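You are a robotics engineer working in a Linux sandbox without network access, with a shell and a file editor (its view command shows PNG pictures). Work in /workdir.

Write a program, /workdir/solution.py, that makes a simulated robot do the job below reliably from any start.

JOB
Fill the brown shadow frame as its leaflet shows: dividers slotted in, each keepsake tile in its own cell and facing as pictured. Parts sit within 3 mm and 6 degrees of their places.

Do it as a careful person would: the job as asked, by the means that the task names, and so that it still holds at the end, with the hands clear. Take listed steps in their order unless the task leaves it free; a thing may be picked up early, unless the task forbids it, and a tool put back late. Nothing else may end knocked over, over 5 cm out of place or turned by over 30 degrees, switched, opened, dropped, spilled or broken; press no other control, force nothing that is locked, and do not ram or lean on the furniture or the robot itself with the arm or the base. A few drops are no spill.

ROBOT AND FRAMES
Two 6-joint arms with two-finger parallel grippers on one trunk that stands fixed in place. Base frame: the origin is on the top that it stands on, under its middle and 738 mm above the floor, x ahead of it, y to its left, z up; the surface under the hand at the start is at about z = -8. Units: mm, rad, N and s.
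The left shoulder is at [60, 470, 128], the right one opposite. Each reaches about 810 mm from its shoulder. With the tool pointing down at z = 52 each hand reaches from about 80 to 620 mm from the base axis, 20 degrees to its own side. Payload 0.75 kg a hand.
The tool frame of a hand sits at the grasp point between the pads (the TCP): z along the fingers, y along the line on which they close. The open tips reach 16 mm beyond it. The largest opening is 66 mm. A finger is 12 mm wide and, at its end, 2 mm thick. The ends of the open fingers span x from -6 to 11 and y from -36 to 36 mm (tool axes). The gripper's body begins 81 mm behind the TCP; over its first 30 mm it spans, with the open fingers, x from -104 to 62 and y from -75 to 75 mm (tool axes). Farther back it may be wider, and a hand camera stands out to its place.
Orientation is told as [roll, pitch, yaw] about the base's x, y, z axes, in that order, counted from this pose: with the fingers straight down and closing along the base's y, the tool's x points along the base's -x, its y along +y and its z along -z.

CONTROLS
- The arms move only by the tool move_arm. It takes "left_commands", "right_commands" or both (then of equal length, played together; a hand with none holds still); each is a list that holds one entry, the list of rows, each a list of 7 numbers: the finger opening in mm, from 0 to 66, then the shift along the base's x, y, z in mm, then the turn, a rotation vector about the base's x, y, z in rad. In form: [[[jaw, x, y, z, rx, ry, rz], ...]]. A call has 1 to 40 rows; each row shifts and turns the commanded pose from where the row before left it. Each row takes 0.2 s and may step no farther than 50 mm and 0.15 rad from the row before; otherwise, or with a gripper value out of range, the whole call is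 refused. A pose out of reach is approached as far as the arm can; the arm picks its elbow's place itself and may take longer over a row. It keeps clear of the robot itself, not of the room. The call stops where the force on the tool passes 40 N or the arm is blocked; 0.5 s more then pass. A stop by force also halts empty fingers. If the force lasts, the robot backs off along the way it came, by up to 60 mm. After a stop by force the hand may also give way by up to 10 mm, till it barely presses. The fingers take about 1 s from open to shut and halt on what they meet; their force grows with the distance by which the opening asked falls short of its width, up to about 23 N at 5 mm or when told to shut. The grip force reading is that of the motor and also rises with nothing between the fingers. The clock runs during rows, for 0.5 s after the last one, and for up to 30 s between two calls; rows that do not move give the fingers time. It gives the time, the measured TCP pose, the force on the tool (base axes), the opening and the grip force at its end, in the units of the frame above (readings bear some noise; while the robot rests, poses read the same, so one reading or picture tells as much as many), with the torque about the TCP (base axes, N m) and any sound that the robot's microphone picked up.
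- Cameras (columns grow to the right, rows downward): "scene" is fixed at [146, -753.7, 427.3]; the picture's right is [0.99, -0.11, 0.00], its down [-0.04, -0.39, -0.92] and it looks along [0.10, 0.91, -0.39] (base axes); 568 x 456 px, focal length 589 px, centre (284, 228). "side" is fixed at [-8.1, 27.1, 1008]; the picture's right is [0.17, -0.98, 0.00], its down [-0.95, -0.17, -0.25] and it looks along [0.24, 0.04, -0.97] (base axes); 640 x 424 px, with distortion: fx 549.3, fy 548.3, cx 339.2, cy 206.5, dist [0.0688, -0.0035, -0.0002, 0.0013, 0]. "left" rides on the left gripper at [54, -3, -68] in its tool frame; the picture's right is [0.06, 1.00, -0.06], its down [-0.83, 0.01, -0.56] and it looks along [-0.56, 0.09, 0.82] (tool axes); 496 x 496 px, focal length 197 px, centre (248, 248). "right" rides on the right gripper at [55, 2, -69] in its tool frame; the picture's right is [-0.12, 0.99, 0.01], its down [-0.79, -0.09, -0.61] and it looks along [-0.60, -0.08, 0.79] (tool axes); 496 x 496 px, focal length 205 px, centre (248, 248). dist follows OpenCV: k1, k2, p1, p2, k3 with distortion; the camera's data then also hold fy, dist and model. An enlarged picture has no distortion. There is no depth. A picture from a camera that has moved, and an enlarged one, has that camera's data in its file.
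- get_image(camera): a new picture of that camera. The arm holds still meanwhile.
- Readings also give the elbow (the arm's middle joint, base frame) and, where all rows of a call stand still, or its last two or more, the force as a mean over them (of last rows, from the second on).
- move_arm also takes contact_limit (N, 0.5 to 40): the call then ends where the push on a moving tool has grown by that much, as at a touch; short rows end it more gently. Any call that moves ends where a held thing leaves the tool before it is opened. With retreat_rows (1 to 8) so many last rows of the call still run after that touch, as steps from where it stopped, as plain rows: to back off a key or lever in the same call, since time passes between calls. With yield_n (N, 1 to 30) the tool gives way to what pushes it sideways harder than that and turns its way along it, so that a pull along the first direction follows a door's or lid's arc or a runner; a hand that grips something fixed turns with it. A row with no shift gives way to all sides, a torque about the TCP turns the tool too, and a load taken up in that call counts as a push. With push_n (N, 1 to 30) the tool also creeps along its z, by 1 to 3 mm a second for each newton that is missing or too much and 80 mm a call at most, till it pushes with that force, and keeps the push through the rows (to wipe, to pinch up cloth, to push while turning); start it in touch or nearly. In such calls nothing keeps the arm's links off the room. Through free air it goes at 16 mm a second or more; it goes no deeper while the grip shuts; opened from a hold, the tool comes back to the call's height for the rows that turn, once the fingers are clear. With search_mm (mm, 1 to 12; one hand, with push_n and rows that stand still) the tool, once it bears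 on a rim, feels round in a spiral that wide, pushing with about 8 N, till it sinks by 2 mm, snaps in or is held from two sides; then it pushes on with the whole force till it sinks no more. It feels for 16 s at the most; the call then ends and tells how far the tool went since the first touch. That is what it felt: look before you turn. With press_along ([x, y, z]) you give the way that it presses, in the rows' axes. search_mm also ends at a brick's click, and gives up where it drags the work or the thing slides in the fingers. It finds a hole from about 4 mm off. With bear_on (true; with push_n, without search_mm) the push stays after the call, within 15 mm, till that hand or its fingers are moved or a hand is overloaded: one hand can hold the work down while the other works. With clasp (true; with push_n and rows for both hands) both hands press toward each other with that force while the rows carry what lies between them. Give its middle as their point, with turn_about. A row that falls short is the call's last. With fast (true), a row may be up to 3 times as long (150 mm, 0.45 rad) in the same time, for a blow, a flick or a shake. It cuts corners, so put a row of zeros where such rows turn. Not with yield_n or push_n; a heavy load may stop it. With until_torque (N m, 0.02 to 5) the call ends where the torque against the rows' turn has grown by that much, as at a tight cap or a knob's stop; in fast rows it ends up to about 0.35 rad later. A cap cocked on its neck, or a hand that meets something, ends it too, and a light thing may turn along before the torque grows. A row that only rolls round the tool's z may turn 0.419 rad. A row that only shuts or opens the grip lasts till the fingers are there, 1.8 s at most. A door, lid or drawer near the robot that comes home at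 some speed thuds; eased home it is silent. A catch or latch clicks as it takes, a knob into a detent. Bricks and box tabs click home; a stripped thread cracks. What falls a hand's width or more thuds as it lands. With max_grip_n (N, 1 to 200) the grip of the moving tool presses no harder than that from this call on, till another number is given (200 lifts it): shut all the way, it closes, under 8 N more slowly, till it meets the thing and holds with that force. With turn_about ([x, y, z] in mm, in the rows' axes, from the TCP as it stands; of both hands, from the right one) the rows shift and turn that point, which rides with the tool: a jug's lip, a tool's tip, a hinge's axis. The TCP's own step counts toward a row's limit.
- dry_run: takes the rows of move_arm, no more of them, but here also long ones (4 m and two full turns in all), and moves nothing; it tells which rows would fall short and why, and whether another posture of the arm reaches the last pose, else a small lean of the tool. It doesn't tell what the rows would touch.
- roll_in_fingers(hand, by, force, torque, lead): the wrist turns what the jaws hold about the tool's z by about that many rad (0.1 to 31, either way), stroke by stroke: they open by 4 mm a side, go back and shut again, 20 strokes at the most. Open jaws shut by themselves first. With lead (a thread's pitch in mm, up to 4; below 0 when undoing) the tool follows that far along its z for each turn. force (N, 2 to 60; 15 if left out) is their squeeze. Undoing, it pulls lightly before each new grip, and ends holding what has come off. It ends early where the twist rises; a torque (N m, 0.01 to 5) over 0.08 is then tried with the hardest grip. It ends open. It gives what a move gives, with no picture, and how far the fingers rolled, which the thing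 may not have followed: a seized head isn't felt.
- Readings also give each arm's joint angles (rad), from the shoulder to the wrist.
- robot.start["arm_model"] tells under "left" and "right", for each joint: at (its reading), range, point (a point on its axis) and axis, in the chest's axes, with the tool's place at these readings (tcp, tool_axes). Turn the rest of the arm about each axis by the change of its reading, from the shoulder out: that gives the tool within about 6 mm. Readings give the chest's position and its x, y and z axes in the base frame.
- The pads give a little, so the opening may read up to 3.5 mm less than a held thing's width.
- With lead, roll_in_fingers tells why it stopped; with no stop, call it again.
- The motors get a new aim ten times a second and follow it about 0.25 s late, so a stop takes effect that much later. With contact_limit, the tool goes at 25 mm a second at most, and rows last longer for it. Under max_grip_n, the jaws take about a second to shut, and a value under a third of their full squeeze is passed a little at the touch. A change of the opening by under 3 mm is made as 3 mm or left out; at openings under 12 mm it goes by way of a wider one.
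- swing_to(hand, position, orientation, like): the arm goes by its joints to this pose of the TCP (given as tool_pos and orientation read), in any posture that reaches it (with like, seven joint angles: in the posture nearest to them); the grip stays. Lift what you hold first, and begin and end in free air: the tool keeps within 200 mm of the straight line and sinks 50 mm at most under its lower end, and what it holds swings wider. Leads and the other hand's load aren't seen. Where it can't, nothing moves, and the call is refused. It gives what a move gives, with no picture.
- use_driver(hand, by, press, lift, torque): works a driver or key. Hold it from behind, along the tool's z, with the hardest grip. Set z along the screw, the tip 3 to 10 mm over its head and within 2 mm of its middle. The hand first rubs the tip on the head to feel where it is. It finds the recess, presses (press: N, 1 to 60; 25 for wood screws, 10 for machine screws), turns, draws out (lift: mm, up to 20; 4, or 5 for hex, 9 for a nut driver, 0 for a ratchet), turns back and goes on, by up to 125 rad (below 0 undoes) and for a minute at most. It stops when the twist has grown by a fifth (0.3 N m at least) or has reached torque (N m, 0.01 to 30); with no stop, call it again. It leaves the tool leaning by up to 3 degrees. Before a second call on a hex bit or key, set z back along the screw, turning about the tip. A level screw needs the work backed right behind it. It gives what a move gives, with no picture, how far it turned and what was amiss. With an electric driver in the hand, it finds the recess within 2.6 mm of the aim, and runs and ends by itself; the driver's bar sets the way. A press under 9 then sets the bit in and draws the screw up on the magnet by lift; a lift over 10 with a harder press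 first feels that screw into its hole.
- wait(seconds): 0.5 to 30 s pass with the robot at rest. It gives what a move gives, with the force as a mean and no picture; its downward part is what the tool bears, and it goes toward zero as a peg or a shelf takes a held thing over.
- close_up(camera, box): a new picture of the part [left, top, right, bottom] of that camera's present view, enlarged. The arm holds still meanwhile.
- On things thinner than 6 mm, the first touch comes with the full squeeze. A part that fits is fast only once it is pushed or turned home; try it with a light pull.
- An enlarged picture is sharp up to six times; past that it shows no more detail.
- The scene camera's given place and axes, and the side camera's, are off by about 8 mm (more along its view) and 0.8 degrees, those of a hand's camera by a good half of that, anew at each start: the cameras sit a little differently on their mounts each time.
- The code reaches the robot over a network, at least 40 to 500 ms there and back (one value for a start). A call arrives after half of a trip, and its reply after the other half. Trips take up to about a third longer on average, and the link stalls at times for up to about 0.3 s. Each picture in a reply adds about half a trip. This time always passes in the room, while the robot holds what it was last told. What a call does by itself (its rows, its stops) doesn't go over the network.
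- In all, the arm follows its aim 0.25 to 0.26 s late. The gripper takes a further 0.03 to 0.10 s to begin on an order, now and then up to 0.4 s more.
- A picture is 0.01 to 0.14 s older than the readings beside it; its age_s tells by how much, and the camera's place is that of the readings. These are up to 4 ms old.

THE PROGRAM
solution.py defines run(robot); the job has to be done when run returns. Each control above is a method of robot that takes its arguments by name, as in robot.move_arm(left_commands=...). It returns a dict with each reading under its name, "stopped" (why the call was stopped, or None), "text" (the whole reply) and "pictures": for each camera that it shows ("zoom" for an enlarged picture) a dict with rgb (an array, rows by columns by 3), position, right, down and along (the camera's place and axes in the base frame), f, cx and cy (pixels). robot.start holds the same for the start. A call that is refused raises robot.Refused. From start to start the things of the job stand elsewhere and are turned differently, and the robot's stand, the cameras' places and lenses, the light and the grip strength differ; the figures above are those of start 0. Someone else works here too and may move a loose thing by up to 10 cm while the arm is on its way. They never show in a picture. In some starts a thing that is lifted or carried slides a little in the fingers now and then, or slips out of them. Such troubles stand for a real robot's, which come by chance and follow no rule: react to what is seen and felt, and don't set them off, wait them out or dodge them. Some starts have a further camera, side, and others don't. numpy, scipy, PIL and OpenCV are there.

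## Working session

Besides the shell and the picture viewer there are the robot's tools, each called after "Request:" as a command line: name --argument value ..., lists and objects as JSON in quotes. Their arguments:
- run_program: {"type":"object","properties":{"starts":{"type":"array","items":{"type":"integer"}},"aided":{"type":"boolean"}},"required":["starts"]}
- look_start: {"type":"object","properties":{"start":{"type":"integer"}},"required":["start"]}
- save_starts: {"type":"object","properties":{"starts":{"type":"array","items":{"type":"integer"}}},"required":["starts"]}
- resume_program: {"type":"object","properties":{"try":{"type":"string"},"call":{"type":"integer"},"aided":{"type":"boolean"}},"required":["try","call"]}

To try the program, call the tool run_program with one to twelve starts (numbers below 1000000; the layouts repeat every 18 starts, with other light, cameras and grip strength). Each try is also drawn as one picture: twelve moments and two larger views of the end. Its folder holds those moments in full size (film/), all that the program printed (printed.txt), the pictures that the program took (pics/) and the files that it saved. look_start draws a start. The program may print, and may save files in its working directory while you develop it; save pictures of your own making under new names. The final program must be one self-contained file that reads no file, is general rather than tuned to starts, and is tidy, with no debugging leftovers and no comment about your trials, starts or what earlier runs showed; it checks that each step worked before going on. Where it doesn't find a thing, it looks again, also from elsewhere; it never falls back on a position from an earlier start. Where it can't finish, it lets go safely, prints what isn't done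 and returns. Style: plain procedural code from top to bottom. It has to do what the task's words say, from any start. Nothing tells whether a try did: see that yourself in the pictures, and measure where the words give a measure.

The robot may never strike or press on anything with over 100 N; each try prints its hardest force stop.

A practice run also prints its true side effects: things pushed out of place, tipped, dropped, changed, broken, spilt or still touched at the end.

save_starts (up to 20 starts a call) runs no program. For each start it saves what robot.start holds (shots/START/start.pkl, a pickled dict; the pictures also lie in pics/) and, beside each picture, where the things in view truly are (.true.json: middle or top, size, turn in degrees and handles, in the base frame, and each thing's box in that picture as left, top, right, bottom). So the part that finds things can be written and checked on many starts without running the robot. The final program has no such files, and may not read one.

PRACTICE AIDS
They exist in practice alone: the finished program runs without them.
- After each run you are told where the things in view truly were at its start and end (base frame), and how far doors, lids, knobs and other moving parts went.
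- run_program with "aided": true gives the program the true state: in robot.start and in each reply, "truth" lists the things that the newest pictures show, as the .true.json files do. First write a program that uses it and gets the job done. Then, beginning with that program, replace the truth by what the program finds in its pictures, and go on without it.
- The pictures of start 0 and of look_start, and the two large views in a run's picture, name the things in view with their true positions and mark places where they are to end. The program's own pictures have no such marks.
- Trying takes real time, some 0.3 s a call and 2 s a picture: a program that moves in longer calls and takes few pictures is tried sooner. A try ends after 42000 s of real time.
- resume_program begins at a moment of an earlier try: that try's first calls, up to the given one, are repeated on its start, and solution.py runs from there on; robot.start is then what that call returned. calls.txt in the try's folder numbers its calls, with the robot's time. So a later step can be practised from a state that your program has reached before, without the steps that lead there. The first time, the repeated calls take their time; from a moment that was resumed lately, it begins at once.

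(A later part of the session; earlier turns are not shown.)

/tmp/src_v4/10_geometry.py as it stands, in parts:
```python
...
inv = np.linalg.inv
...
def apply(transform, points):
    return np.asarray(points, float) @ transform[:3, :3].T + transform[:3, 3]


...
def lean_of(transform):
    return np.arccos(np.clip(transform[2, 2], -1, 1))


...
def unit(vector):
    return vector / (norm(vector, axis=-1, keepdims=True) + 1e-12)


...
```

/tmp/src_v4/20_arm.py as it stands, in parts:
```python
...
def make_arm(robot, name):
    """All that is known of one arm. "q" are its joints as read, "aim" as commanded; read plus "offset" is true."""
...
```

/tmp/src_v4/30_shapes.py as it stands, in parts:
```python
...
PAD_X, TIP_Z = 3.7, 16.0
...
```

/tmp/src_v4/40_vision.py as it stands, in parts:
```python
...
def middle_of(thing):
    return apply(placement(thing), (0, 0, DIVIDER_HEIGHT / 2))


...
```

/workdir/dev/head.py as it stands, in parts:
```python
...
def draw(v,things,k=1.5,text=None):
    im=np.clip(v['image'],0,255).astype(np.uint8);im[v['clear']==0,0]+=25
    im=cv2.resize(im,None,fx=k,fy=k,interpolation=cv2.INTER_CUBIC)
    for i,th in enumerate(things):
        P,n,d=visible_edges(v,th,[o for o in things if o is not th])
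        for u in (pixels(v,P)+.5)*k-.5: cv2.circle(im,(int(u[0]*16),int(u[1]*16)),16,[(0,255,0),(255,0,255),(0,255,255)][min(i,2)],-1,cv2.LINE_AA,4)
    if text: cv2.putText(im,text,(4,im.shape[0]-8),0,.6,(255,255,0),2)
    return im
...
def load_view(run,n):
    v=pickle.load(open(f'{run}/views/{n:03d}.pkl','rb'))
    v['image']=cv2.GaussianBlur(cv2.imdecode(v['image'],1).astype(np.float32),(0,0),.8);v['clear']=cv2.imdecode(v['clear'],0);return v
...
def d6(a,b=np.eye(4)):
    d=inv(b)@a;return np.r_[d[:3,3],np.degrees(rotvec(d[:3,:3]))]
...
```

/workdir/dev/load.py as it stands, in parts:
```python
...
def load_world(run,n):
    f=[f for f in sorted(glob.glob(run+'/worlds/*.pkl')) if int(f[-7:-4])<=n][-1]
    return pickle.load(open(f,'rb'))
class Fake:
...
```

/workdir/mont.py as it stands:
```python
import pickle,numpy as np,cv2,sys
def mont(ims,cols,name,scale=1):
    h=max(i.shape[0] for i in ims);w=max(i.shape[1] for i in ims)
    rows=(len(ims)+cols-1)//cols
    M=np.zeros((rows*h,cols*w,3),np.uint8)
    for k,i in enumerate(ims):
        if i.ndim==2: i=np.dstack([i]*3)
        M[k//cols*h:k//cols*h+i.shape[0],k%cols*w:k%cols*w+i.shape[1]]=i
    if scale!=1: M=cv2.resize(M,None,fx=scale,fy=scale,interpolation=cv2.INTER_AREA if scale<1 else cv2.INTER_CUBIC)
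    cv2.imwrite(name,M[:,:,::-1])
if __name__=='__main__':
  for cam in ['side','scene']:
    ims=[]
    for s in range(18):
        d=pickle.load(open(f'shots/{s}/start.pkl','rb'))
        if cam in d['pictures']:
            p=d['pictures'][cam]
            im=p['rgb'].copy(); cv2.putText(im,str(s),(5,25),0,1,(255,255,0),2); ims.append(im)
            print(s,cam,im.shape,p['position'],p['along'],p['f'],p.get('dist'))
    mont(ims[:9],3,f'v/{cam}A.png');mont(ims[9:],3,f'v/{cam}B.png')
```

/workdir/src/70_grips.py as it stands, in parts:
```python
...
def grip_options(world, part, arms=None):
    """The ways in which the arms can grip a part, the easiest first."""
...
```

Request:
run_program --starts '[64,65,67,69,70,71,74,77,80,84,86,78]'

```text
start 64: the program ran to its end; ended at 3808 s after 1280 calls; force stops 0; side effects: none; picture: runs/046_start64/film.png
truly, at the start (base frame, mm): shadow frame middle [174.0, 26.0, 7.0], turned -85.0 degrees; long divider middle [8.0, 243.0, 12.0], turned -66.0 degrees; short divider middle [91.0, 275.0, 12.0], turned 113.0 degrees; long divider middle [30.0, 266.0, 12.0], turned -70.0 degrees; short divider middle [125.0, 289.0, 12.0], turned 113.0 degrees; toy truck tile middle [214.0, -189.0, 11.0], turned 4.0 degrees; thread spool tile middle [37.0, -251.0, 14.0], turned 124.0 degrees; heart tile middle [306.0, -373.0, 10.0], turned -101.0 degrees; star tile middle [290.0, -179.0, 10.0], turned -50.0 degrees; photo block tile middle [72.0, -167.0, 10.0], turned -136.0 degrees; frame leaflet middle [468.0, 1.0, 121.0], turned -75.0 degrees; divider stand middle [73.0, 267.0, 2.0], turned -67.0 degrees
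truly, at the end (base frame, mm): shadow frame middle [174.0, 26.0, 7.0], turned -85.0 degrees; long divider middle [8.0, 243.0, 12.0], turned -66.0 degrees; short divider middle [91.0, 275.0, 12.0], turned 113.0 degrees; long divider middle [153.0, 25.0, 9.0], turned -85.0 degrees; short divider middle [125.0, 289.0, 12.0], turned 113.0 degrees; toy truck tile middle [214.0, -189.0, 11.0], turned 4.0 degrees; thread spool tile middle [37.0, -251.0, 14.0], turned 124.0 degrees; heart tile middle [306.0, -373.0, 10.0], turned -101.0 degrees; star tile middle [290.0, -179.0, 10.0], turned -50.0 degrees; photo block tile middle [72.0, -167.0, 10.0], turned -136.0 degrees; yellow album page middle [352.0, -530.0, 14.0], turned -71.0 degrees; title cover middle [269.0, -560.0, 12.0], turned -71.0 degrees; pink album page middle [185.0, -589.0, 14.0], turned -71.0 degrees; divider stand middle [73.0, 267.0, 2.0], turned -67.0 degrees; page rest middle [293.0, -627.0, 3.0], turned -71.0 degrees; green album page middle [400.0, -664.0, 14.0], turned -71.0 degrees
Not in the frame: long divider, short divider, short divider, spool tile, heart tile, truck tile, star tile, photo tile.
r loL.?? pics 362 cpu 2049

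start 65: the program ran to its end; ended at 1228 s after 615 calls; force stops 0; side effects: none; picture: runs/046_start65/film.png
truly, at the start (base frame, mm): shadow frame middle [281.0, 55.0, 5.0], turned 84.0 degrees; long divider middle [239.0, 337.0, 11.0], turned -117.0 degrees; short divider middle [329.0, 302.0, 11.0], turned -133.0 degrees; long divider middle [277.0, 318.0, 11.0], turned -117.0 degrees; short divider middle [367.0, 283.0, 11.0], turned -131.0 degrees; toy truck tile middle [212.0, -218.0, 10.0], turned -86.0 degrees; thread spool tile middle [335.0, -334.0, 13.0], turned -58.0 degrees; heart tile middle [355.0, -160.0, 9.0], turned 152.0 degrees; star tile middle [293.0, -263.0, 9.0], turned 162.0 degrees; photo block tile middle [83.0, -66.0, 9.0], turned 169.0 degrees; frame leaflet middle [544.0, 112.0, 116.0], turned -87.0 degrees; divider stand middle [311.0, 312.0, 0.0], turned -117.0 degrees
truly, at the end (base frame, mm): shadow frame middle [276.0, 55.0, 5.0], turned 83.0 degrees; long divider middle [299.0, 52.0, 8.0], turned -97.0 degrees; short divider middle [272.0, 25.0, 8.0], turned 173.0 degrees; long divider middle [251.0, 57.0, 8.0], turned -97.0 degrees; short divider middle [279.0, 84.0, 8.0], turned 173.0 degrees; toy truck tile middle [275.0, 54.0, 16.0], turned 83.0 degrees; thread spool tile middle [220.0, 0.0, 18.0], turned -97.0 degrees; heart tile middle [235.0, 121.0, 14.0], turned 83.0 degrees; star tile middle [316.0, -11.0, 14.0], turned 83.0 degrees; photo block tile middle [330.0, 108.0, 14.0], turned 83.0 degrees; divider stand middle [311.0, 310.0, 0.0], turned -117.0 degrees; pink album page middle [237.0, -504.0, 11.0], turned -101.0 degrees; title cover middle [333.0, -523.0, 9.0], turned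 -101.0 degrees; yellow album page middle [429.0, -542.0, 11.0], turned -101.0 degrees; page rest middle [320.0, -592.0, 0.0], turned -101.0 degrees; back cover middle [210.0, -642.0, 27.0], turned -101.0 degrees
The frame is filled as its leaflet shows.
r loL.? loL..? shL.? shL..~? heRv heL..? spR.? trRv trL.~? phL..~? stR.~?????????? pics 132 cpu 151

start 67: the program ran to its end; ended at 1352 s after 707 calls; force stops 0; side effects: none; picture: runs/046_start67/film.png
truly, at the start (base frame, mm): shadow frame middle [328.0, 3.0, 13.0], turned -84.0 degrees; long divider middle [192.0, 247.0, 18.0], turned -54.0 degrees; short divider middle [248.0, 295.0, 18.0], turned -58.0 degrees; long divider middle [220.0, 269.0, 18.0], turned -54.0 degrees; short divider middle [269.0, 308.0, 18.0], turned 125.0 degrees; toy truck tile middle [373.0, -226.0, 17.0], turned 67.0 degrees; thread spool tile middle [137.0, -175.0, 20.0], turned 97.0 degrees; heart tile middle [486.0, -289.0, 16.0], turned 136.0 degrees; star tile middle [149.0, -55.0, 16.0], turned 94.0 degrees; photo block tile middle [282.0, -379.0, 16.0], turned -94.0 degrees; divider stand middle [220.0, 274.0, 7.0], turned -55.0 degrees; frame leaflet middle [519.0, 87.0, 128.0], turned -84.0 degrees
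truly, at the end (base frame, mm): shadow frame middle [319.0, 0.0, 13.0], turned -87.0 degrees; long divider middle [341.0, 1.0, 15.0], turned -87.0 degrees; short divider middle [317.0, 29.0, 15.0], turned 3.0 degrees; long divider middle [296.0, -1.0, 15.0], turned -87.0 degrees; short divider middle [321.0, -28.0, 15.0], turned -177.0 degrees; toy truck tile middle [318.0, 1.0, 22.0], turned -87.0 degrees; thread spool tile middle [361.0, 60.0, 25.0], turned 93.0 degrees; heart tile middle [367.0, -55.0, 21.0], turned -87.0 degrees; star tile middle [271.0, 55.0, 21.0], turned -87.0 degrees; photo block tile middle [277.0, -59.0, 21.0], turned -87.0 degrees; pink album page middle [326.0, -504.0, 17.0], turned -108.0 degrees; divider stand middle [219.0, 273.0, 7.0], turned -55.0 degrees; title cover middle [413.0, -533.0, 16.0], turned -108.0 degrees; page rest middle [388.0, -607.0, 7.0], turned -108.0 degrees; back cover middle [277.0, -652.0, 33.0], turned -108.0 degrees; yellow album page middle [500.0, -562.0, 17.0], turned -108.0 degrees
The frame is filled as its leaflet shows.
r loL.....? loL...? shL.? shL.? heR.? heR? heRv heR.? spR.? trR.? phR.? stL.?????????? pics 147 cpu 174

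start 69: the program ran to its end; ended at 1389 s after 738 calls; force stops 0; side effects: none; picture: runs/046_start69/film.png
truly, at the start (base frame, mm): shadow frame middle [214.0, 82.0, 5.0], turned -174.0 degrees; long divider middle [163.0, 283.0, 11.0], turned -52.0 degrees; short divider middle [215.0, 324.0, 11.0], turned 126.0 degrees; long divider middle [195.0, 307.0, 11.0], turned -52.0 degrees; short divider middle [254.0, 360.0, 11.0], turned 144.0 degrees; toy truck tile middle [205.0, -72.0, 10.0], turned -20.0 degrees; thread spool tile middle [289.0, -132.0, 12.0], turned 3.0 degrees; heart tile middle [53.0, -170.0, 9.0], turned -102.0 degrees; star tile middle [361.0, -49.0, 9.0], turned 144.0 degrees; photo block tile middle [375.0, -163.0, 9.0], turned 0.0 degrees; frame leaflet middle [498.0, 127.0, 124.0], turned -73.0 degrees; divider stand middle [208.0, 323.0, 0.0], turned -52.0 degrees
truly, at the end (base frame, mm): shadow frame middle [208.0, 80.0, 5.0], turned -174.0 degrees; long divider middle [210.0, 58.0, 8.0], turned 6.0 degrees; short divider middle [180.0, 77.0, 8.0], turned -84.0 degrees; long divider middle [205.0, 102.0, 8.0], turned 6.0 degrees; short divider middle [236.0, 83.0, 8.0], turned 96.0 degrees; toy truck tile middle [207.0, 80.0, 15.0], turned -174.0 degrees; thread spool tile middle [268.0, 41.0, 17.0], turned 6.0 degrees; heart tile middle [156.0, 31.0, 14.0], turned -174.0 degrees; star tile middle [258.0, 131.0, 14.0], turned -174.0 degrees; photo block tile middle [147.0, 118.0, 14.0], turned -174.0 degrees; title cover middle [325.0, -467.0, 10.0], turned -49.0 degrees; yellow album page middle [400.0, -402.0, 11.0], turned -49.0 degrees; divider stand middle [199.0, 321.0, 0.0], turned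 -54.0 degrees; pink album page middle [250.0, -531.0, 11.0], turned -49.0 degrees; page rest middle [372.0, -521.0, 0.0], turned -49.0 degrees; teal album page middle [419.0, -576.0, 11.0], turned -49.0 degrees
The frame is filled as its leaflet shows.
r loL.? loL.? shL.~? shLr shL[STOP stopped in row 8 (left hand): the h]vr shLvr shL...~? heR heL...? spR..? trL.~? phRv phL.? stL.?????????? pics 158 cpu 216

start 70: the program ran to its end; ended at 1429 s after 731 calls; force stops 0; side effects: none; picture: runs/046_start70/film.png
truly, at the start (base frame, mm): shadow frame middle [254.0, 66.0, 8.0], turned -78.0 degrees; long divider middle [-5.0, 265.0, 13.0], turned -106.0 degrees; short divider middle [56.0, 254.0, 13.0], turned 73.0 degrees; long divider middle [31.0, 254.0, 13.0], turned -106.0 degrees; short divider middle [92.0, 243.0, 13.0], turned 56.0 degrees; toy truck tile middle [280.0, -265.0, 12.0], turned -28.0 degrees; thread spool tile middle [274.0, -138.0, 14.0], turned 2.0 degrees; heart tile middle [165.0, -274.0, 11.0], turned 147.0 degrees; star tile middle [138.0, -39.0, 11.0], turned 148.0 degrees; photo block tile middle [9.0, -90.0, 11.0], turned 40.0 degrees; frame leaflet middle [407.0, 196.0, 120.0], turned -75.0 degrees; divider stand middle [38.0, 260.0, 3.0], turned -107.0 degrees
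truly, at the end (base frame, mm): shadow frame middle [252.0, 61.0, 8.0], turned -78.0 degrees; long divider middle [273.0, 65.0, 10.0], turned -78.0 degrees; short divider middle [257.0, 34.0, 10.0], turned -168.0 degrees; long divider middle [232.0, 56.0, 10.0], turned -78.0 degrees; short divider middle [246.0, 87.0, 10.0], turned -168.0 degrees; toy truck tile middle [252.0, 60.0, 17.0], turned -78.0 degrees; thread spool tile middle [282.0, 122.0, 19.0], turned -78.0 degrees; heart tile middle [304.0, 17.0, 16.0], turned -79.0 degrees; star tile middle [200.0, 104.0, 16.0], turned -78.0 degrees; photo block tile middle [221.0, -1.0, 16.0], turned -78.0 degrees; title cover middle [343.0, -442.0, 12.0], turned -81.0 degrees; pink album page middle [259.0, -455.0, 13.0], turned -81.0 degrees; frame leaflet middle [407.0, 196.0, 120.0], turned -75.0 degrees; yellow album page middle [428.0, -429.0, 13.0], turned -81.0 degrees; page rest middle [355.0, -520.0, 3.0], turned -81.0 degrees; back cover middle [282.0, -611.0, 29.0], turned -81.0 degrees
The frame is filled as its leaflet shows.
r loL.? loL.? shL.......? shL..? heR...? spRv spL.? trR trR.? phR[STOP stopped in row 5 (right hand): the ]v phR.? stL.?????????? pics 155 cpu 184

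start 71: the program ran to its end; ended at 1241 s after 638 calls; force stops 0; side effects: none; picture: runs/046_start71/film.png
truly, at the start (base frame, mm): shadow frame middle [225.0, 49.0, 8.0], turned -99.0 degrees; long divider middle [165.0, 269.0, 13.0], turned -99.0 degrees; short divider middle [252.0, 234.0, 13.0], turned 80.0 degrees; long divider middle [203.0, 270.0, 13.0], turned -99.0 degrees; short divider middle [289.0, 227.0, 13.0], turned 80.0 degrees; toy truck tile middle [131.0, -320.0, 12.0], turned 97.0 degrees; thread spool tile middle [150.0, -199.0, 14.0], turned 136.0 degrees; heart tile middle [91.0, -30.0, 11.0], turned 178.0 degrees; star tile middle [217.0, -279.0, 11.0], turned 6.0 degrees; photo block tile middle [284.0, -106.0, 11.0], turned -63.0 degrees; frame leaflet middle [462.0, 18.0, 122.0], turned -91.0 degrees; divider stand middle [234.0, 237.0, 2.0], turned -100.0 degrees; pink album page middle [249.0, -505.0, 14.0], turned -100.0 degrees; title cover middle [344.0, -523.0, 13.0], turned -100.0 degrees
truly, at the end (base frame, mm): shadow frame middle [224.0, 48.0, 8.0], turned -98.0 degrees; long divider middle [203.0, 51.0, 10.0], turned -98.0 degrees; short divider middle [228.0, 74.0, 10.0], turned 172.0 degrees; long divider middle [244.0, 45.0, 10.0], turned -98.0 degrees; short divider middle [220.0, 21.0, 10.0], turned 172.0 degrees; toy truck tile middle [223.0, 47.0, 17.0], turned -98.0 degrees; thread spool tile middle [273.0, 96.0, 19.0], turned 82.0 degrees; heart tile middle [257.0, -11.0, 16.0], turned -98.0 degrees; star tile middle [190.0, 108.0, 16.0], turned -98.0 degrees; photo block tile middle [173.0, 1.0, 16.0], turned -98.0 degrees; pink album page middle [249.0, -505.0, 14.0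], turned -100.0 degrees; title cover middle [344.0, -523.0, 13.0], turned -100.0 degrees; divider stand middle [230.0, 239.0, 2.0], turned -100.0 degrees; yellow album page middle [440.0, -540.0, 14.0], turned -100.0 degrees; page rest middle [331.0, -593.0, 3.0], turned -100.0 degrees; back cover middle [223.0, -647.0, 30.0], turned -100.0 degrees
The frame is filled as its leaflet shows.
r loL.? loL.? shL.? shL.? heRv heR.? spR.~~? trRv trR.? phR.? stR.~~?????????? pics 125 cpu 161

start 74: the program ran to its end; ended at 621 s after 295 calls; force stops 0; side effects: none; picture: runs/046_start74/film.png
truly, at the start (base frame, mm): shadow frame middle [329.0, 18.0, 7.0], turned -87.0 degrees; long divider middle [143.0, 287.0, 13.0], turned -85.0 degrees; short divider middle [238.0, 283.0, 13.0], turned 115.0 degrees; long divider middle [203.0, 270.0, 13.0], turned -89.0 degrees; short divider middle [278.0, 288.0, 13.0], turned 97.0 degrees; toy truck tile middle [160.0, 17.0, 12.0], turned -121.0 degrees; thread spool tile middle [221.0, -190.0, 15.0], turned 18.0 degrees; heart tile middle [470.0, -302.0, 11.0], turned 97.0 degrees; star tile middle [359.0, -381.0, 11.0], turned 41.0 degrees; photo block tile middle [434.0, -169.0, 11.0], turned -161.0 degrees; frame leaflet middle [554.0, 118.0, 123.0], turned -76.0 degrees; divider stand middle [218.0, 281.0, 2.0], turned -83.0 degrees; pink album page middle [287.0, -511.0, 14.0], turned -104.0 degrees; title cover middle [375.0, -534.0, 13.0], turned -104.0 degrees; yellow album page middle [463.0, -556.0, 14.0], turned -104.0 degrees
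truly, at the end (base frame, mm): shadow frame middle [328.0, 20.0, 7.0], turned -87.0 degrees; long divider middle [305.0, 18.0, 10.0], turned -87.0 degrees; short divider middle [236.0, 283.0, 9.0], turned 117.0 degrees; long divider middle [351.0, 21.0, 10.0], turned -87.0 degrees; short divider middle [326.0, 49.0, 10.0], turned -177.0 degrees; toy truck tile middle [160.0, 17.0, 12.0], turned -121.0 degrees; thread spool tile middle [221.0, -190.0, 15.0], turned 18.0 degrees; heart tile middle [470.0, -302.0, 11.0], turned 97.0 degrees; star tile middle [359.0, -381.0, 11.0], turned 41.0 degrees; photo block tile middle [434.0, -169.0, 11.0], turned -161.0 degrees; pink album page middle [287.0, -511.0, 14.0], turned -104.0 degrees; divider stand middle [213.0, 282.0, 2.0], turned -83.0 degrees; title cover middle [375.0, -534.0, 13.0], turned -104.0 degrees; yellow album page middle [463.0, -556.0, 14.0], turned -104.0 degrees; page rest middle [356.0, -607.0, 2.0], turned -104.0 degrees; back cover middle [250.0, -657.0, 30.0], turned -104.0 degrees
Not in the frame: short divider, spool tile, heart tile, truck tile, star tile, photo tile.
r loL.? stLr loL.? shL.???? pics 63 cpu 133

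start 77: the program ran to its end; ended at 1209 s after 625 calls; force stops 0; side effects: none; picture: runs/046_start77/film.png
truly, at the start (base frame, mm): shadow frame middle [170.0, 111.0, 10.0], turned -105.0 degrees; long divider middle [267.0, 342.0, 16.0], turned -86.0 degrees; short divider middle [352.0, 327.0, 16.0], turned 88.0 degrees; long divider middle [313.0, 328.0, 16.0], turned -92.0 degrees; short divider middle [391.0, 325.0, 16.0], turned 88.0 degrees; toy truck tile middle [163.0, -121.0, 15.0], turned -90.0 degrees; thread spool tile middle [336.0, -352.0, 17.0], turned -114.0 degrees; heart tile middle [412.0, -250.0, 14.0], turned -101.0 degrees; star tile middle [257.0, -138.0, 14.0], turned -178.0 degrees; photo block tile middle [36.0, -180.0, 14.0], turned -141.0 degrees; frame leaflet middle [494.0, 29.0, 122.0], turned -94.0 degrees; divider stand middle [332.0, 328.0, 5.0], turned -92.0 degrees; title cover middle [327.0, -487.0, 14.0], turned -93.0 degrees
truly, at the end (base frame, mm): shadow frame middle [164.0, 113.0, 10.0], turned -104.0 degrees; long divider middle [185.0, 108.0, 13.0], turned -104.0 degrees; short divider middle [170.0, 140.0, 13.0], turned 166.0 degrees; long divider middle [142.0, 118.0, 13.0], turned -104.0 degrees; short divider middle [157.0, 86.0, 13.0], turned 166.0 degrees; toy truck tile middle [164.0, 112.0, 20.0], turned -104.0 degrees; thread spool tile middle [219.0, 156.0, 22.0], turned -104.0 degrees; heart tile middle [193.0, 47.0, 19.0], turned -104.0 degrees; star tile middle [134.0, 178.0, 19.0], turned -104.0 degrees; photo block tile middle [107.0, 69.0, 19.0], turned -104.0 degrees; divider stand middle [320.0, 331.0, 5.0], turned -94.0 degrees; title cover middle [327.0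, -487.0, 14.0], turned -93.0 degrees; pink album page middle [227.0, -482.0, 15.0], turned -93.0 degrees; yellow album page middle [426.0, -491.0, 15.0], turned -93.0 degrees; page rest middle [323.0, -564.0, 5.0], turned -93.0 degrees; back cover middle [221.0, -638.0, 31.0], turned -93.0 degrees
The frame is filled as its leaflet shows.
r loL..? stLr loL.? shL.? shL.? heRv heR.? spRv spL.? trL.? phR..? stRv stL.?????????? pics 136 cpu 170

start 80: the program ran to its end; ended at 1306 s after 686 calls; force stops 0; side effects: none; picture: runs/046_start80/film.png
truly, at the start (base frame, mm): shadow frame middle [191.0, -27.0, 8.0], turned 173.0 degrees; long divider middle [274.0, 214.0, 13.0], turned -79.0 degrees; short divider middle [334.0, 229.0, 13.0], turned 109.0 degrees; long divider middle [314.0, 220.0, 13.0], turned -79.0 degrees; short divider middle [396.0, 243.0, 13.0], turned 107.0 degrees; toy truck tile middle [350.0, -161.0, 12.0], turned 120.0 degrees; thread spool tile middle [384.0, -390.0, 15.0], turned -48.0 degrees; heart tile middle [57.0, -152.0, 11.0], turned 45.0 degrees; star tile middle [174.0, -291.0, 11.0], turned -94.0 degrees; photo block tile middle [304.0, -255.0, 11.0], turned 109.0 degrees; divider stand middle [338.0, 226.0, 2.0], turned -73.0 degrees; frame leaflet middle [570.0, 74.0, 116.0], turned -82.0 degrees; pink album page middle [316.0, -533.0, 14.0], turned -124.0 degrees
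truly, at the end (base frame, mm): shadow frame middle [189.0, -26.0, 8.0], turned 173.0 degrees; long divider middle [192.0, -4.0, 10.0], turned -7.0 degrees; short divider middle [161.0, -23.0, 10.0], turned 83.0 degrees; long divider middle [186.0, -49.0, 10.0], turned -7.0 degrees; short divider middle [217.0, -30.0, 10.0], turned 83.0 degrees; toy truck tile middle [189.0, -26.0, 17.0], turned 173.0 degrees; thread spool tile middle [240.0, -78.0, 20.0], turned -7.0 degrees; heart tile middle [127.0, -65.0, 16.0], turned 173.0 degrees; star tile middle [251.0, 11.0, 16.0], turned 173.0 degrees; photo block tile middle [137.0, 25.0, 16.0], turned 173.0 degrees; pink album page middle [316.0, -533.0, 14.0], turned -124.0 degrees; divider stand middle [336.0, 220.0, 2.0], turned -75.0 degrees; title cover middle [387.0, -581.0, 12.0], turned -124.0 degrees; page rest middle [346.0, -641.0, 2.0], turned -124.0 degrees; back cover middle [234.0, -653.0, 30.0], turned -124.0 degrees; yellow album page middle [458.0, -630.0, 14.0], turned -124.0 degrees
The frame is filled as its leaflet shows.
r stLr loL.? stLr loL...? shLr shL....? shL[STOP stopped in row 7 (left hand): the h]vr shL.? heR.? spR.? trR trR.~? phR.~? stR.?????????? pics 159 cpu 232

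start 84: the program ran to its end; ended at 1198 s after 629 calls; force stops 0; side effects: none; picture: runs/046_start84/film.png
truly, at the start (base frame, mm): shadow frame middle [334.0, 45.0, 6.0], turned -80.0 degrees; long divider middle [111.0, 236.0, 11.0], turned -86.0 degrees; short divider middle [183.0, 237.0, 11.0], turned -94.0 degrees; long divider middle [144.0, 237.0, 11.0], turned -80.0 degrees; short divider middle [221.0, 243.0, 11.0], turned 100.0 degrees; toy truck tile middle [408.0, -264.0, 10.0], turned 118.0 degrees; thread spool tile middle [171.0, -303.0, 13.0], turned 135.0 degrees; heart tile middle [309.0, -116.0, 9.0], turned 53.0 degrees; star tile middle [317.0, -333.0, 9.0], turned 106.0 degrees; photo block tile middle [107.0, 57.0, 9.0], turned -82.0 degrees; frame leaflet middle [535.0, 55.0, 118.0], turned -78.0 degrees; divider stand middle [164.0, 233.0, 0.0], turned -80.0 degrees; pink album page middle [352.0, -524.0, 12.0], turned -115.0 degrees; title cover middle [431.0, -562.0, 11.0], turned -115.0 degrees
truly, at the end (base frame, mm): shadow frame middle [326.0, 44.0, 6.0], turned -79.0 degrees; long divider middle [348.0, 48.0, 8.0], turned -79.0 degrees; short divider middle [331.0, 17.0, 8.0], turned 11.0 degrees; long divider middle [305.0, 40.0, 8.0], turned -79.0 degrees; short divider middle [321.0, 71.0, 8.0], turned -169.0 degrees; toy truck tile middle [327.0, 45.0, 15.0], turned -79.0 degrees; thread spool tile middle [359.0, 107.0, 17.0], turned -79.0 degrees; heart tile middle [379.0, -2.0, 14.0], turned -79.0 degrees; star tile middle [272.0, 90.0, 14.0], turned -79.0 degrees; photo block tile middle [294.0, -19.0, 14.0], turned -79.0 degrees; pink album page middle [352.0, -524.0, 12.0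], turned -115.0 degrees; divider stand middle [167.0, 236.0, 0.0], turned -78.0 degrees; title cover middle [431.0, -562.0, 11.0], turned -115.0 degrees; back cover middle [292.0, -649.0, 28.0], turned -115.0 degrees; page rest middle [402.0, -625.0, 1.0], turned -115.0 degrees; yellow album page middle [511.0, -600.0, 12.0], turned -115.0 degrees
The frame is filled as its leaflet shows.
r loL.? stLr loL.? shL.? shL.? heR.? spRv spL.? trR.? phR.? stR....?????????? pics 131 cpu 170

start 86: the program ran to its end; ended at 1355 s after 674 calls; force stops 0; side effects: none; picture: runs/046_start86/film.png
truly, at the start (base frame, mm): shadow frame middle [173.0, 32.0, 13.0], turned -5.0 degrees; long divider middle [109.0, 289.0, 19.0], turned -101.0 degrees; short divider middle [151.0, 244.0, 19.0], turned 72.0 degrees; long divider middle [136.0, 262.0, 19.0], turned -106.0 degrees; short divider middle [192.0, 230.0, 19.0], turned 72.0 degrees; toy truck tile middle [264.0, -168.0, 18.0], turned -178.0 degrees; thread spool tile middle [378.0, 92.0, 21.0], turned 80.0 degrees; heart tile middle [111.0, -173.0, 17.0], turned 166.0 degrees; star tile middle [263.0, -355.0, 17.0], turned -13.0 degrees; photo block tile middle [394.0, -148.0, 17.0], turned -80.0 degrees; pink album page middle [349.0, -491.0, 17.0], turned -93.0 degrees; title cover middle [440.0, -496.0, 16.0], turned -93.0 degrees; yellow album page middle [530.0, -500.0, 17.0], turned -93.0 degrees; page rest middle [436.0, -572.0, 7.0], turned -93.0 degrees; back cover middle [342.0, -643.0, 33.0], turned -93.0 degrees; frame leaflet middle [545.0, 116.0, 128.0], turned -96.0 degrees
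truly, at the end (base frame, mm): shadow frame middle [167.0, 31.0, 13.0], turned -6.0 degrees; long divider middle [165.0, 7.0, 16.0], turned -6.0 degrees; short divider middle [137.0, 34.0, 16.0], turned 84.0 degrees; long divider middle [170.0, 55.0, 16.0], turned -6.0 degrees; short divider middle [198.0, 27.0, 16.0], turned 84.0 degrees; toy truck tile middle [168.0, 31.0, 23.0], turned -6.0 degrees; thread spool tile middle [111.0, 85.0, 26.0], turned -5.0 degrees; heart tile middle [234.0, 72.0, 22.0], turned -5.0 degrees; star tile middle [101.0, -12.0, 22.0], turned -6.0 degrees; photo block tile middle [224.0, -24.0, 22.0], turned -6.0 degrees; pink album page middle [349.0, -491.0, 17.0], turned -93.0 degrees; title cover middle [440.0, -496.0, 16.0], turned -93.0 degrees; divider stand middle [129.0, 251.0, 7.0], turned -107.0 degrees; page rest middle [436.0, -572.0, 7.0], turned -93.0 degrees; yellow album page middle [530.0, -500.0, 17.0], turned -93.0 degrees; back cover middle [342.0, -643.0, 33.0], turned -93.0 degrees
The frame is filled as its leaflet shows.
r loL.? loL.? shL...~~~~~......? shL.? heRv heL.~? spL.? trR trR.? phR.~? stR.?????????? pics 148 cpu 167

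start 78: the program ran to its end; ended at 1159 s after 647 calls; force stops 0; side effects: none; picture: runs/046_start78/film.png
truly, at the start (base frame, mm): shadow frame middle [188.0, 58.0, 4.0], turned 124.0 degrees; long divider middle [6.0, 254.0, -7.0], turned -66.0 degrees; short divider middle [113.0, 284.0, 9.0], turned 93.0 degrees; long divider middle [59.0, 286.0, 9.0], turned -70.0 degrees; short divider middle [149.0, 295.0, 9.0], turned 107.0 degrees; toy truck tile middle [258.0, -308.0, 8.0], turned -27.0 degrees; thread spool tile middle [227.0, -89.0, 10.0], turned -53.0 degrees; heart tile middle [116.0, -88.0, 7.0], turned 169.0 degrees; star tile middle [58.0, -337.0, 7.0], turned -91.0 degrees; photo block tile middle [257.0, -220.0, 7.0], turned -180.0 degrees; frame leaflet middle [461.0, 68.0, 119.0], turned -66.0 degrees; divider stand middle [95.0, 279.0, -1.0], turned -73.0 degrees
truly, at the end (base frame, mm): shadow frame middle [190.0, 53.0, 4.0], turned 123.0 degrees; long divider middle [172.0, 42.0, 6.0], turned 123.0 degrees; short divider middle [175.0, 76.0, 6.0], turned 33.0 degrees; long divider middle [207.0, 65.0, 6.0], turned -57.0 degrees; short divider middle [204.0, 32.0, 6.0], turned 33.0 degrees; toy truck tile middle [189.0, 54.0, 12.0], turned 123.0 degrees; thread spool tile middle [184.0, -14.0, 15.0], turned -57.0 degrees; heart tile middle [126.0, 75.0, 12.0], turned 123.0 degrees; star tile middle [255.0, 32.0, 12.0], turned 123.0 degrees; photo block tile middle [195.0, 121.0, 12.0], turned 123.0 degrees; pink album page middle [291.0, -515.0, 10.0], turned -81.0 degrees; title cover middle [385.0, -501.0, 9.0], turned -81.0 degrees; yellow album page middle [480.0, -486.0, 10.0], turned -81.0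 degrees; divider stand middle [96.0, 279.0, -1.0], turned -72.0 degrees; page rest middle [396.0, -574.0, -1.0], turned -81.0 degrees; back cover middle [313.0, -661.0, 26.0], turned -81.0 degrees
The frame is filled as its leaflet shows.
r loL.? loL[STOP stopped in row 3 (left hand): the h]vr loL.? shL.? shL.? heR.? spR spR.? trR.? phR.? stRv stR.?????????? pics 137 cpu 179
```

```bash
cd /workdir; grep -v -E "^cal |^  stroke|^    frame|^    hold|^  sink|^  peck|^  sight" runs/046_start64/log.txt | cut -c1-130 | sed -n 3,40p; echo; grep -v -E "^cal |^  stroke|^    frame|^    hold|^  sink|^  peck|^  sight" runs/046_start74/log.txt | cut -c1-130 | sed -n 3,60p; ls runs/046_start64/worlds runs/046_start74/worlds
```

```text
fingers 27 0.8428571428571429 [ 0.19  0.58 -1.15] [-0.09 -0.03 -0.25]
calibrated [4.13 2.27 1.33 1.32 1.46 2.13 1.27 2.15 1.8  2.7  1.05 1.19 0.35 2.23 1.59 1.55] [172.83  25.58  -4.04] 94.21643437636
way round -495.4902315136607 -85.78356562363783
leaflet [0.54, 0.54, 0.54, 0.27]
plan [0.21 0.12 0.21 0.17 0.21] heart0/0 spool2/0 truck4/0 photo6/0 star8/0
relocate stand 29 0.7090146541595459 0.8791469194312796 [ 2.44  1.62 -1.2   0.14  0.    7.16]
  divider long False 42 0.72 787 [ 30.14 265.61  13.17]
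  divider short False 39 0.85 389 [ 90.33 273.8   13.05]
  divider short False 39 0.75 369 [124.99 288.04  13.11]
  divider short False 25 0.57 564 [ 22.27 210.08  13.42]
== pick long left 0.7 [-17.74   0.    23.5    0.     0.   180.  ]
hover 32 0.85 134 [ 0.4  -1.02 -0.46  0.12 -0.2  -0.06]
shut 1.8 2.8 [ 0.76  0.06  0.05  0.    0.   -0.01]
  stays? stand 0.83 0.85
seated? long 39 [0.95 0.95 0.95 0.95] [ 0.56  0.34 -0.24 -0.22 -0.16  0.02]
  divider short False 39 0.85 393 [ 90.38 273.59  13.35]
  divider short False 39 0.78 380 [124.97 287.67  13.44]
  divider short False 26 0.59 573 [ 22.16 210.06  13.7 ]
  divider short False 39 0.75 393 [ 90.21 274.11  13.57]
  divider short False 39 0.78 579 [124.89 288.09  13.37]
  divider short False 36 0.81 541 [ 90.92 274.23  12.77]
  divider short False 35 0.83 503 [125.72 288.12  12.4 ]
  divider short False 39 0.76 379 [124.84 288.03  13.26]
  divider short False 39 0.77 561 [ 90.28 273.99  13.08]
  divider short False 39 0.74 392 [ 90.05 274.26  13.4 ]
  divider short False 39 0.8 577 [124.78 288.09  13.19]
  divider short False 36 0.81 566 [ 91.03 273.89  13.9 ]
  divider short False 36 0.85 534 [125.66 287.82  13.7 ]
  divider short False 39 0.77 379 [125.14 288.02  13.07]
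  divider short False 39 0.86 389 [ 90.43 274.02  12.94]
  divider short False 23 0.58 539 [ 22.36 210.13  13.23]
  divider short False 39 0.76 578 [124.76 288.05  13.05]
  divider short False 39 0.74 394 [ 90.08 273.84  13.29]
  divider short False 36 0.8 540 [ 91.01 273.81  13.32]
  divider short False 35 0.85 527 [125.57 288.1   13.08]
  divider short False 39 0.76 371 [125.02 287.84  13.22]
  divider short False 39 0.85 387 [ 90.37 273.84  13.16]
  divider short False 23 0.58 542 [ 22.26 210.16  13.5 ]

fingers 26 0.6949152542372882 [ 0.36  0.31 -0.85] [-0.03 -0.03 -0.72]
calibrated [1.61 0.53 1.94 0.82 3.04 0.84 0.8  0.95 1.39 0.68 0.73 0.44 0.94 0.82 1.32] [329.52  19.68  -6.38] 93.42103720232268 1
way round -448.8377737855715 -86.57896279767733
leaflet [0.52, 0.52, 0.51, 0.13]
plan [0.16 0.08 0.18 0.21 0.22] heart0/0 spool2/0 truck4/0 photo6/0 star8/0
relocate stand 28 0.7966805696487427 0.9071274298056156 [-6.16  3.61  0.26  0.06 -0.01 -7.61]
  divider long False 53 0.68 768 [142.08 288.07  14.61]
  divider long False 48 0.77 511 [202.04 271.36  14.56]
  divider short False 41 0.77 389 [276.37 289.72  14.14]
  divider short False 41 0.7 396 [236.09 284.79  13.88]
== pick long left 1.1 [ -7.54   0.    23.87 -22.44   0.   178.6 ]
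hover 31 0.79 165 [-0.56  0.46 -1.02 -0.17 -0.1   0.02]
shut 2.2 3.1 [-0.08 -0.21 -0.3   0.    0.    0.  ]
  stays? stand 0.9 0.92
seated? long 38 [0.97 0.97 0.97 0.97] [-0.58 -0.14 -0.56 -0.31 -0.06 -0.03]
== pick stroke left 19.0 [-37.62  -9.3    1.  ] 10
hover 40 0.94 217 [-0.52  0.39 -1.95 -0.01  0.03  0.03]
  eased [-0.4  1.1  0.2] [ 4.66  0.49 -0.68  0.19  0.78  0.25] 
  up 
relocate stand 41 0.7543561458587646 0.9441964285714286 [ 1.13  2.2   0.19 -0.11  0.05 -0.92]
  divider long False 43 0.71 736 [199.18 313.72  13.84]
  divider short False 41 0.85 483 [274.55 289.69  13.64]
  divider short False 30 0.99 436 [238.13 286.27   9.73]
== pick long left 0.2 [ -3.7    0.    25.28   0.     0.   180.  ]
hover 44 0.78 296 [ 2.62  0.07  1.14 -0.7   0.05  0.09]
shut 1.9 3.1 [-0.64 -0.11 -1.33  0.   -0.   -0.  ]
  stays? stand 0.86 0.9
seated? long 51 [0.94 0.94 0.94 0.94] [-0.27  0.5  -0.28  0.55 -0.01 -0.01]
== pick short left 0.2 [ -3.7    0.    25.28   0.     0.   180.  ]
hover 53 0.7 207 [ 1.23  0.67 -0.51 -0.95 -0.09  0.74]
shut 2.2 3.1 [ 0.34 -0.91  0.37  0.   -0.    0.  ]
  stays? stand 0.95 0.91
seated? short 60 [0.9  0.89 0.89 0.89] [ 0.46 -0.33  0.34 -0.06  0.   -0.03]
seated? long 62 [0.98 0.98 0.98 0.98] [-0.01  0.18 -0.61 -0.12 -0.04  0.06]
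seated? long 62 [0.96 0.96 0.96 0.96] [-0.27  0.37 -0.24  0.15 -0.01 -0.  ]
seated? short 62 [0.91 0.92 0.91 0.91] [ 0.42 -0.34  0.4  -0.13  0.08 -0.05]
runs/046_start64/worlds:
031.pkl
060.pkl
080.pkl
100.pkl
120.pkl
140.pkl
160.pkl
180.pkl
200.pkl
220.pkl
240.pkl
260.pkl
280.pkl
300.pkl
320.pkl
340.pkl
360.pkl

runs/046_start74/worlds:
030.pkl
039.pkl
043.pkl
052.pkl
061.pkl
```

```bash
cd /workdir && cat src/45_scanning.py
```

```text
# ---------------------------------------------------------------- scanning pictures for things


def likeness_map(picture, clear, pattern):
    """How much each part of a picture looks like a pattern, from -1 to 1; faint and hidden parts count for less."""
    tone, pattern = tones(picture), tones(pattern)
    tone[~clear] = np.median(tone[clear], axis=0) if clear.any() else 0
    tone, pattern = tone - tone.mean((0, 1)), pattern - pattern.mean((0, 1))
    strength = cv2.matchTemplate(tone, pattern, cv2.TM_CCORR) / np.sum(pattern ** 2)
    return cv2.matchTemplate(tone, pattern, cv2.TM_CCOEFF_NORMED) * np.clip(2 * np.abs(strength), 0, 1)


def scan(view, thing, others, reach, turns, pitch):
    """Copies of a thing, shifted and turned over the table to wherever the view looks like it."""
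    eye, middle, found = view["pose"][:3, 3], corners(thing).mean(0), []
    blur = 0.4 * pitch * view["f"] / norm(middle - eye)
    view = dict(view, image=cv2.GaussianBlur(view["image"], (0, 0), blur))
    for turn in turns:
        turned = dict(thing, pose=nudged(thing["pose"], np.r_[0, 0, 0, 0, 0, turn], middle))
        plane = shift(*middle) @ spin(0, 0, yaw_of(turned["pose"]))
        ways = corners(turned) - eye
        outline = apply(inv(plane), eye + ways * (middle[2] - eye[2]) / ways[:, 2:])
        half, extra = (np.abs(outline[:, :2]).max(0) / pitch).astype(int) + 3, int(reach / pitch)
        xs, ys = (np.arange(-n, n + 1) * pitch for n in half)
        points = apply(plane, grid(ys, xs, (0,))[:, (1, 0, 2)])
        pattern = cast([turned] + others, eye, unit(points - eye))[1].reshape(len(ys), len(xs), 3)
        picture, clear = plane_picture(view, plane, *(np.arange(-n, n + 1) * pitch for n in half + extra))
        likeness = likeness_map(picture, clear, cv2.GaussianBlur(pattern, (0, 0), 0.7))
        for row, column in np.argwhere((likeness > 0.28) & (likeness == cv2.dilate(likeness, np.ones((7, 21))))):
            step = plane[:3, :3] @ (column - extra, row - extra, 0) * pitch
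            found.append(dict(turned, pose=shift(*step) @ turned["pose"], likeness=float(likeness[row, column])))
    return found


def stripes(views, place, flat, scale):
    """Dividers that rest at the height of a place, wherever the views show a pale stripe with their length and notches."""
    xs, ys, found = np.arange(-220, 221, 2), np.arange(-140, 141), []
    top, inner = (3 * scale, int(9.5 * scale)) if flat else (DIVIDER_HEIGHT * scale, 0)
    posture = shift(0, DIVIDER_HEIGHT * scale / 2, top / 2) @ ON_EDGE if flat else np.eye(4)
    along = np.abs(np.arange(-100, 101, 2)) / scale
    patterns = {"long": (along < HALF_LENGTH["long"]) - 6.0 * (np.abs(along - GROOVE_X) < 2),
                "short": (along < HALF_LENGTH["short"]) - 6.0 * flat * (np.abs(along - GROOVE_Y) < 2)}
    for turn in np.arange(0, np.pi, 0.016):
        plane, paleness = shift(*place) @ spin(0, 0, turn), -0.4
        for view in views:
            picture, clear = plane_picture(view, plane @ shift(0, 0, top), xs, ys)
            light = np.moveaxis(np.log(picture + 25), -1, 0).copy()
            steps = [(np.roll(light, side * inner, 1) - np.roll(light, side * (inner + 3 + flat), 1)).max(0) for side in (-1, 1)]
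            paleness += np.clip(np.minimum(*steps) / 0.12, 0, 1) * clear / len(views)
        for kind, pattern in patterns.items():
            likeness = cv2.filter2D(paleness, -1, pattern[None], borderType=cv2.BORDER_CONSTANT)
            for row, column in np.argwhere((likeness > 21) & (likeness == cv2.dilate(likeness, np.ones((9, 61))))):
                where = plane @ shift(xs[column], ys[row], 0) @ posture
                found.append(dict(make_thing(kind, where, scale), likeness=likeness[row, column]))
    return found


def same_place(thing, other):
    offset = (middle_of(thing) - middle_of(other)) @ rot((0, 0, yaw_of(other["pose"])))
    return np.all(np.abs(offset[:2]) < ((100, 8) if thing["kind"] in HALF_LENGTH else 30))


def distinct(things, count):
    """The likeliest of each group of things that lie in much the same place, best first."""
    kept = []
    for thing in sorted(things, key=lambda thing: -thing["likeness"]):
        if not any(same_place(thing, other) for other in kept):
            kept.append(thing)
        if len(kept) == count:
            break
    return kept


def spot(views, thing, places, turns, pitch):
    """Scan round each of these places in the two views that show it best."""
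    found, spread = [], norm(np.ptp(corners(thing), axis=0)) / 4 + 40
    for x, y in places:
        placed = dict(thing, pose=pose(thing["pose"][:3, :3], (x, y, thing["pose"][2, 3])))
        area = placed["pose"][:3, 3] + spread * grid(*[np.linspace(-1, 1, 5)] * 2, (0,))
        shares = [is_clear(view, pixels(view, area)).mean() - norm(area[12] - view["pose"][:3, 3]) / 2000 for view in views]
        for k in np.argsort(shares)[-2:]:
            found += scan(views[k], placed, [], 100, turns, pitch) if shares[k] > -0.1 else []
    return distinct(found, 4)
```

```bash
cd /workdir && cat > /tmp/s3.py <<'E'
exec(open('/workdir/dev/load.py').read())
ims=[draw(load_view('runs/046_start64',n),[],0.8,str(n)) for n in (29,30,31)]
world,(kind,seats,parts)=load_world('runs/046_start74',61)
p=parts[0];print(lean_of(p['pose']),d6(p['pose'],world['stand']['pose']),apply(inv(world['stand']['pose']),middle_of(p)),len(grip_options(world,p)))
ims+=[draw(load_view('runs/046_start74',n),[],0.8,str(n)) for n in (30,42,43)]
mont(ims,3,'v/m.png')
E
python3 /tmp/s3.py
```

```text
0.8775833918931555 [ -1.95 -16.04   8.52  49.98   7.53  17.82] [  0.72 -24.19  15.64] 0
```

View /workdir/v/m.png

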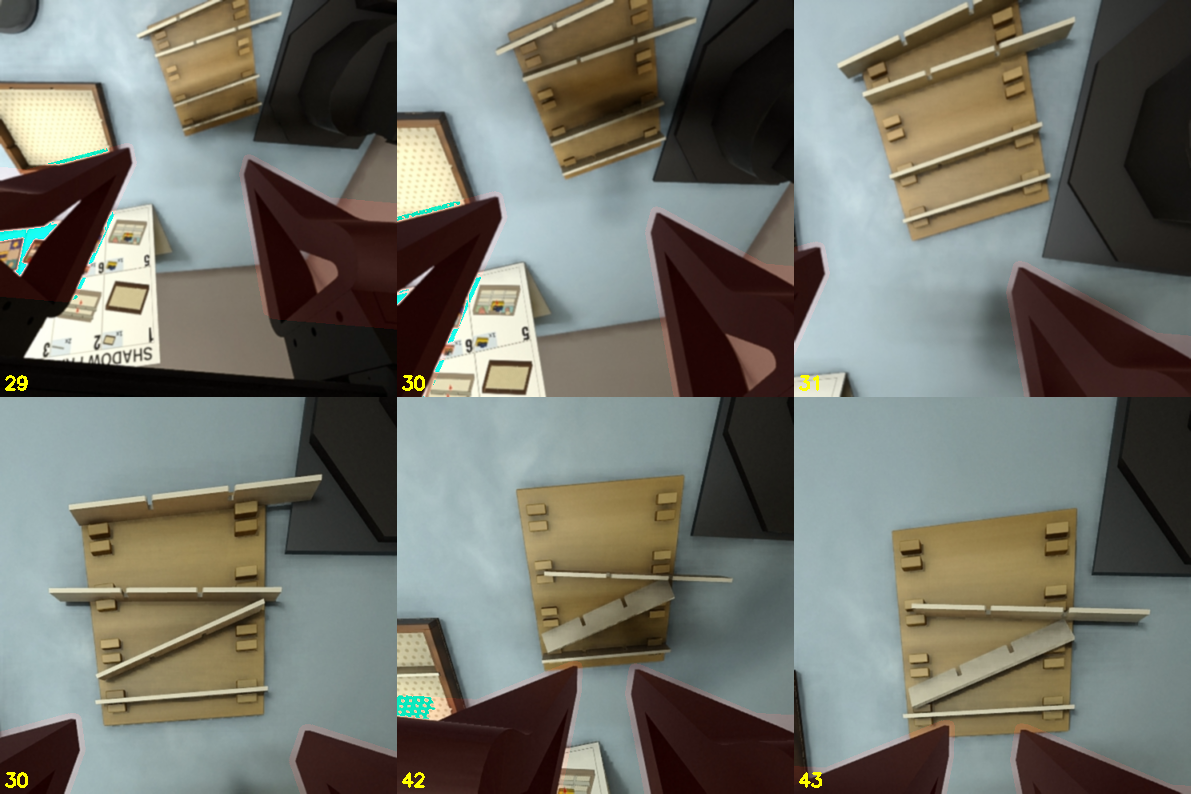

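```bash
cd /workdir && grep -n "is_flat" src/*.py | cut -c1-150; cat > /tmp/s4.py <<'E'
exec(open('/workdir/dev/load.py').read())
rows=[]
for d in sorted(glob.glob('shots/*')):
    r=Fake(d.split('/')[1])
    for n in ('left','right'):
        a=make_arm(r,n);m=a['mount'];l=a['lens']
        top=m[:3,:3]@unit(np.array([0,-l['cy'],l['f']]));tip=unit(np.array([PAD_X+5,0,TIP_Z])-m[:3,3])
        rows.append([np.degrees(np.arctan2(top[0],top[2])),np.degrees(np.arctan2(tip[0],tip[2])),np.degrees(np.arctan2(top[1],top[2])),l['f'],*l['rgb'].shape[:2]])
rows=np.array(rows);print(np.percentile(rows,[0,10,50,90,100],axis=0))
w=load_world('runs/046_start64',31)[0];a=w['arms']['left'];m=a['mount'];l=a['lens'];top=m[:3,:3]@unit(np.array([0,-l['cy'],l['f']]));print(np.degrees(np.arctan2(top[0],top[2])),l['f'])
E
python3 /tmp/s4.py; grep -A26 -m1 "== pick heart" runs/046_start67/log.txt | cut -c1-120
```

```text
src/40_vision.py:58:def is_flat(thing):
src/65_finding.py:196:        starts = [divider["pose"]] + [divider["pose"] @ shift(0, 0, DIVIDER_HEIGHT * scale) @ spin(np.pi, 0, 0)] * is_flat(divid
src/65_finding.py:198:        if is_flat(divider):
src/65_finding.py:205:        doubt = (4, 4, 3, 0.04, 0.04 if is_flat(divider) else 0.01, 0.05)
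src/65_finding.py:206:        if is_flat(divider) and lifted:
src/65_finding.py:211:        log("  divider", best["kind"], is_flat(best), round(best["likeness"]), round(best["score"], 2), best["count"], middle_of
src/65_finding.py:212:        if best["score"] > (0.72 if is_flat(best) else 0.55) and best["count"] > 150:
src/70_grips.py:57:    if is_flat(part):
src/70_grips.py:141:    if part["kind"] not in HALF_LENGTH or is_flat(part) or not lies_over(middle_of(part), world["stand"], 0):
src/75_handling.py:27:    divider, flat, offered = part["kind"] in HALF_LENGTH, is_flat(part), "meeting" in move
src/75_handling.py:52:    divider, flat, goal = part["kind"] in HALF_LENGTH, is_flat(part), part["pose"] @ grip
src/90_main.py:74:    parts = astray[:1] or [part for part in parts if not is_flat(part) and not is_jammed(world, part)] or jammed or parts[:1]
src/90_main.py:81:    if is_flat(parts[0]):
[[  6.35 -29.78  -5.65 191.8  496.   496.  ]
 [  8.87 -28.93  -4.62 196.8  496.   496.  ]
 [ 13.74 -26.63  -0.99 218.35 496.   496.  ]
 [ 17.81 -24.75   3.97 239.45 496.   496.  ]
 [ 21.65 -23.97   6.14 243.8  496.   496.  ]]
6.2415801426058355 232.4
== pick heart right 0.8 [  0.     2.09  36.93   0.     0.   -90.  ]
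hover 80 0.75 263 [ 0.14 -0.05  0.38 -0.43 -0.1  -0.02]
shut 29.2 30.6 [ 0.19 -0.1   0.43 -0.   -0.01 -0.  ]
    hold 81 [0.01 0.54] 191 [ 0.39 -0.82  0.1   0.47 -0.46  0.08]
    frame 82 0.7 596 [ 1.03 -0.04 -0.7  -0.17  0.1  -0.07]
    frame 83 0.63 583 [-0.15 -0.1   0.04  0.09 -0.01  0.01]
    hold 84 [0.23 0.4 ] 189 [-1.94  3.74  6.24 -5.95  3.28 -0.71]
  sight [-0.26  4.24 33.73 -5.79  3.45 -0.91] held [-1.61  2.78  6.76 -5.19  2.82 -0.64]
  peck [0. 0.] 5 [-0.16  0.26 23.84 -0.13  0.14  0.27]
    frame 85 0.74 446 [ 0.23 -1.3   1.38 -0.14 -0.49 -1.44]
    hold 86 [0.01 0.38] 180 [ 0.11 -8.78 -6.69 -6.55  0.24 -1.62]
  sight [-0.49 -5.69  6.6  -6.33  0.83 -0.01] held [ -1.91  -6.57   0.89 -11.78   3.03  -2.1 ]
  sink 0 [-0.08 -0.6  -0.8  -0.42 -0.12  0.37] [-0.1  0.3  7.1]
    frame 87 0.75 909 [ 0.11 -7.06 -1.15  0.04  0.54 -1.21]
    frame 88 0.88 912 [ 0.86 -0.19  0.74 -0.28 -0.1   0.11]
seated? heart 87 [0.26 0.27 0.26 0.27] [ 0.57  3.67  5.06 -0.41 -1.64 -0.13]
tile heart 89 (0.53, 181, array([375.09, -53.71,  22.95,   5.45,  -5.16, -86.99]))
  facing [2.19 0.77]
== pick heart right 0.2 [ 0.    9.49 36.93  0.    0.   90.  ]
hover 90 0.12 186 [ 0.49 -7.55 -2.69 -3.43  0.   -1.01]
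    frame 91 0.8 870 [ 0.   -0.01  0.31 -0.07  0.1  -0.01]
    frame 92 0.87 855 [ 0.82 -0.13  0.27 -0.09 -0.11  0.15]
seated? heart 91 [0.26 0.25 0.29 0.21] [ 0.62  3.89  3.9  -0.06 -0.4  -0.15]
tile heart 93 (0.55, 213, array([361.27, -56.7 ,  11.79, -32.06,  26.15, -86.3 ]))
  facing [2.64 0.79]
== pick heart right 5.8 [  0.    -5.13  33.2   22.46  22.46 -87.95]
hover 94 0.63 187 [-1.79 -2.37  1.24 -1.9   2.34  2.19]
```

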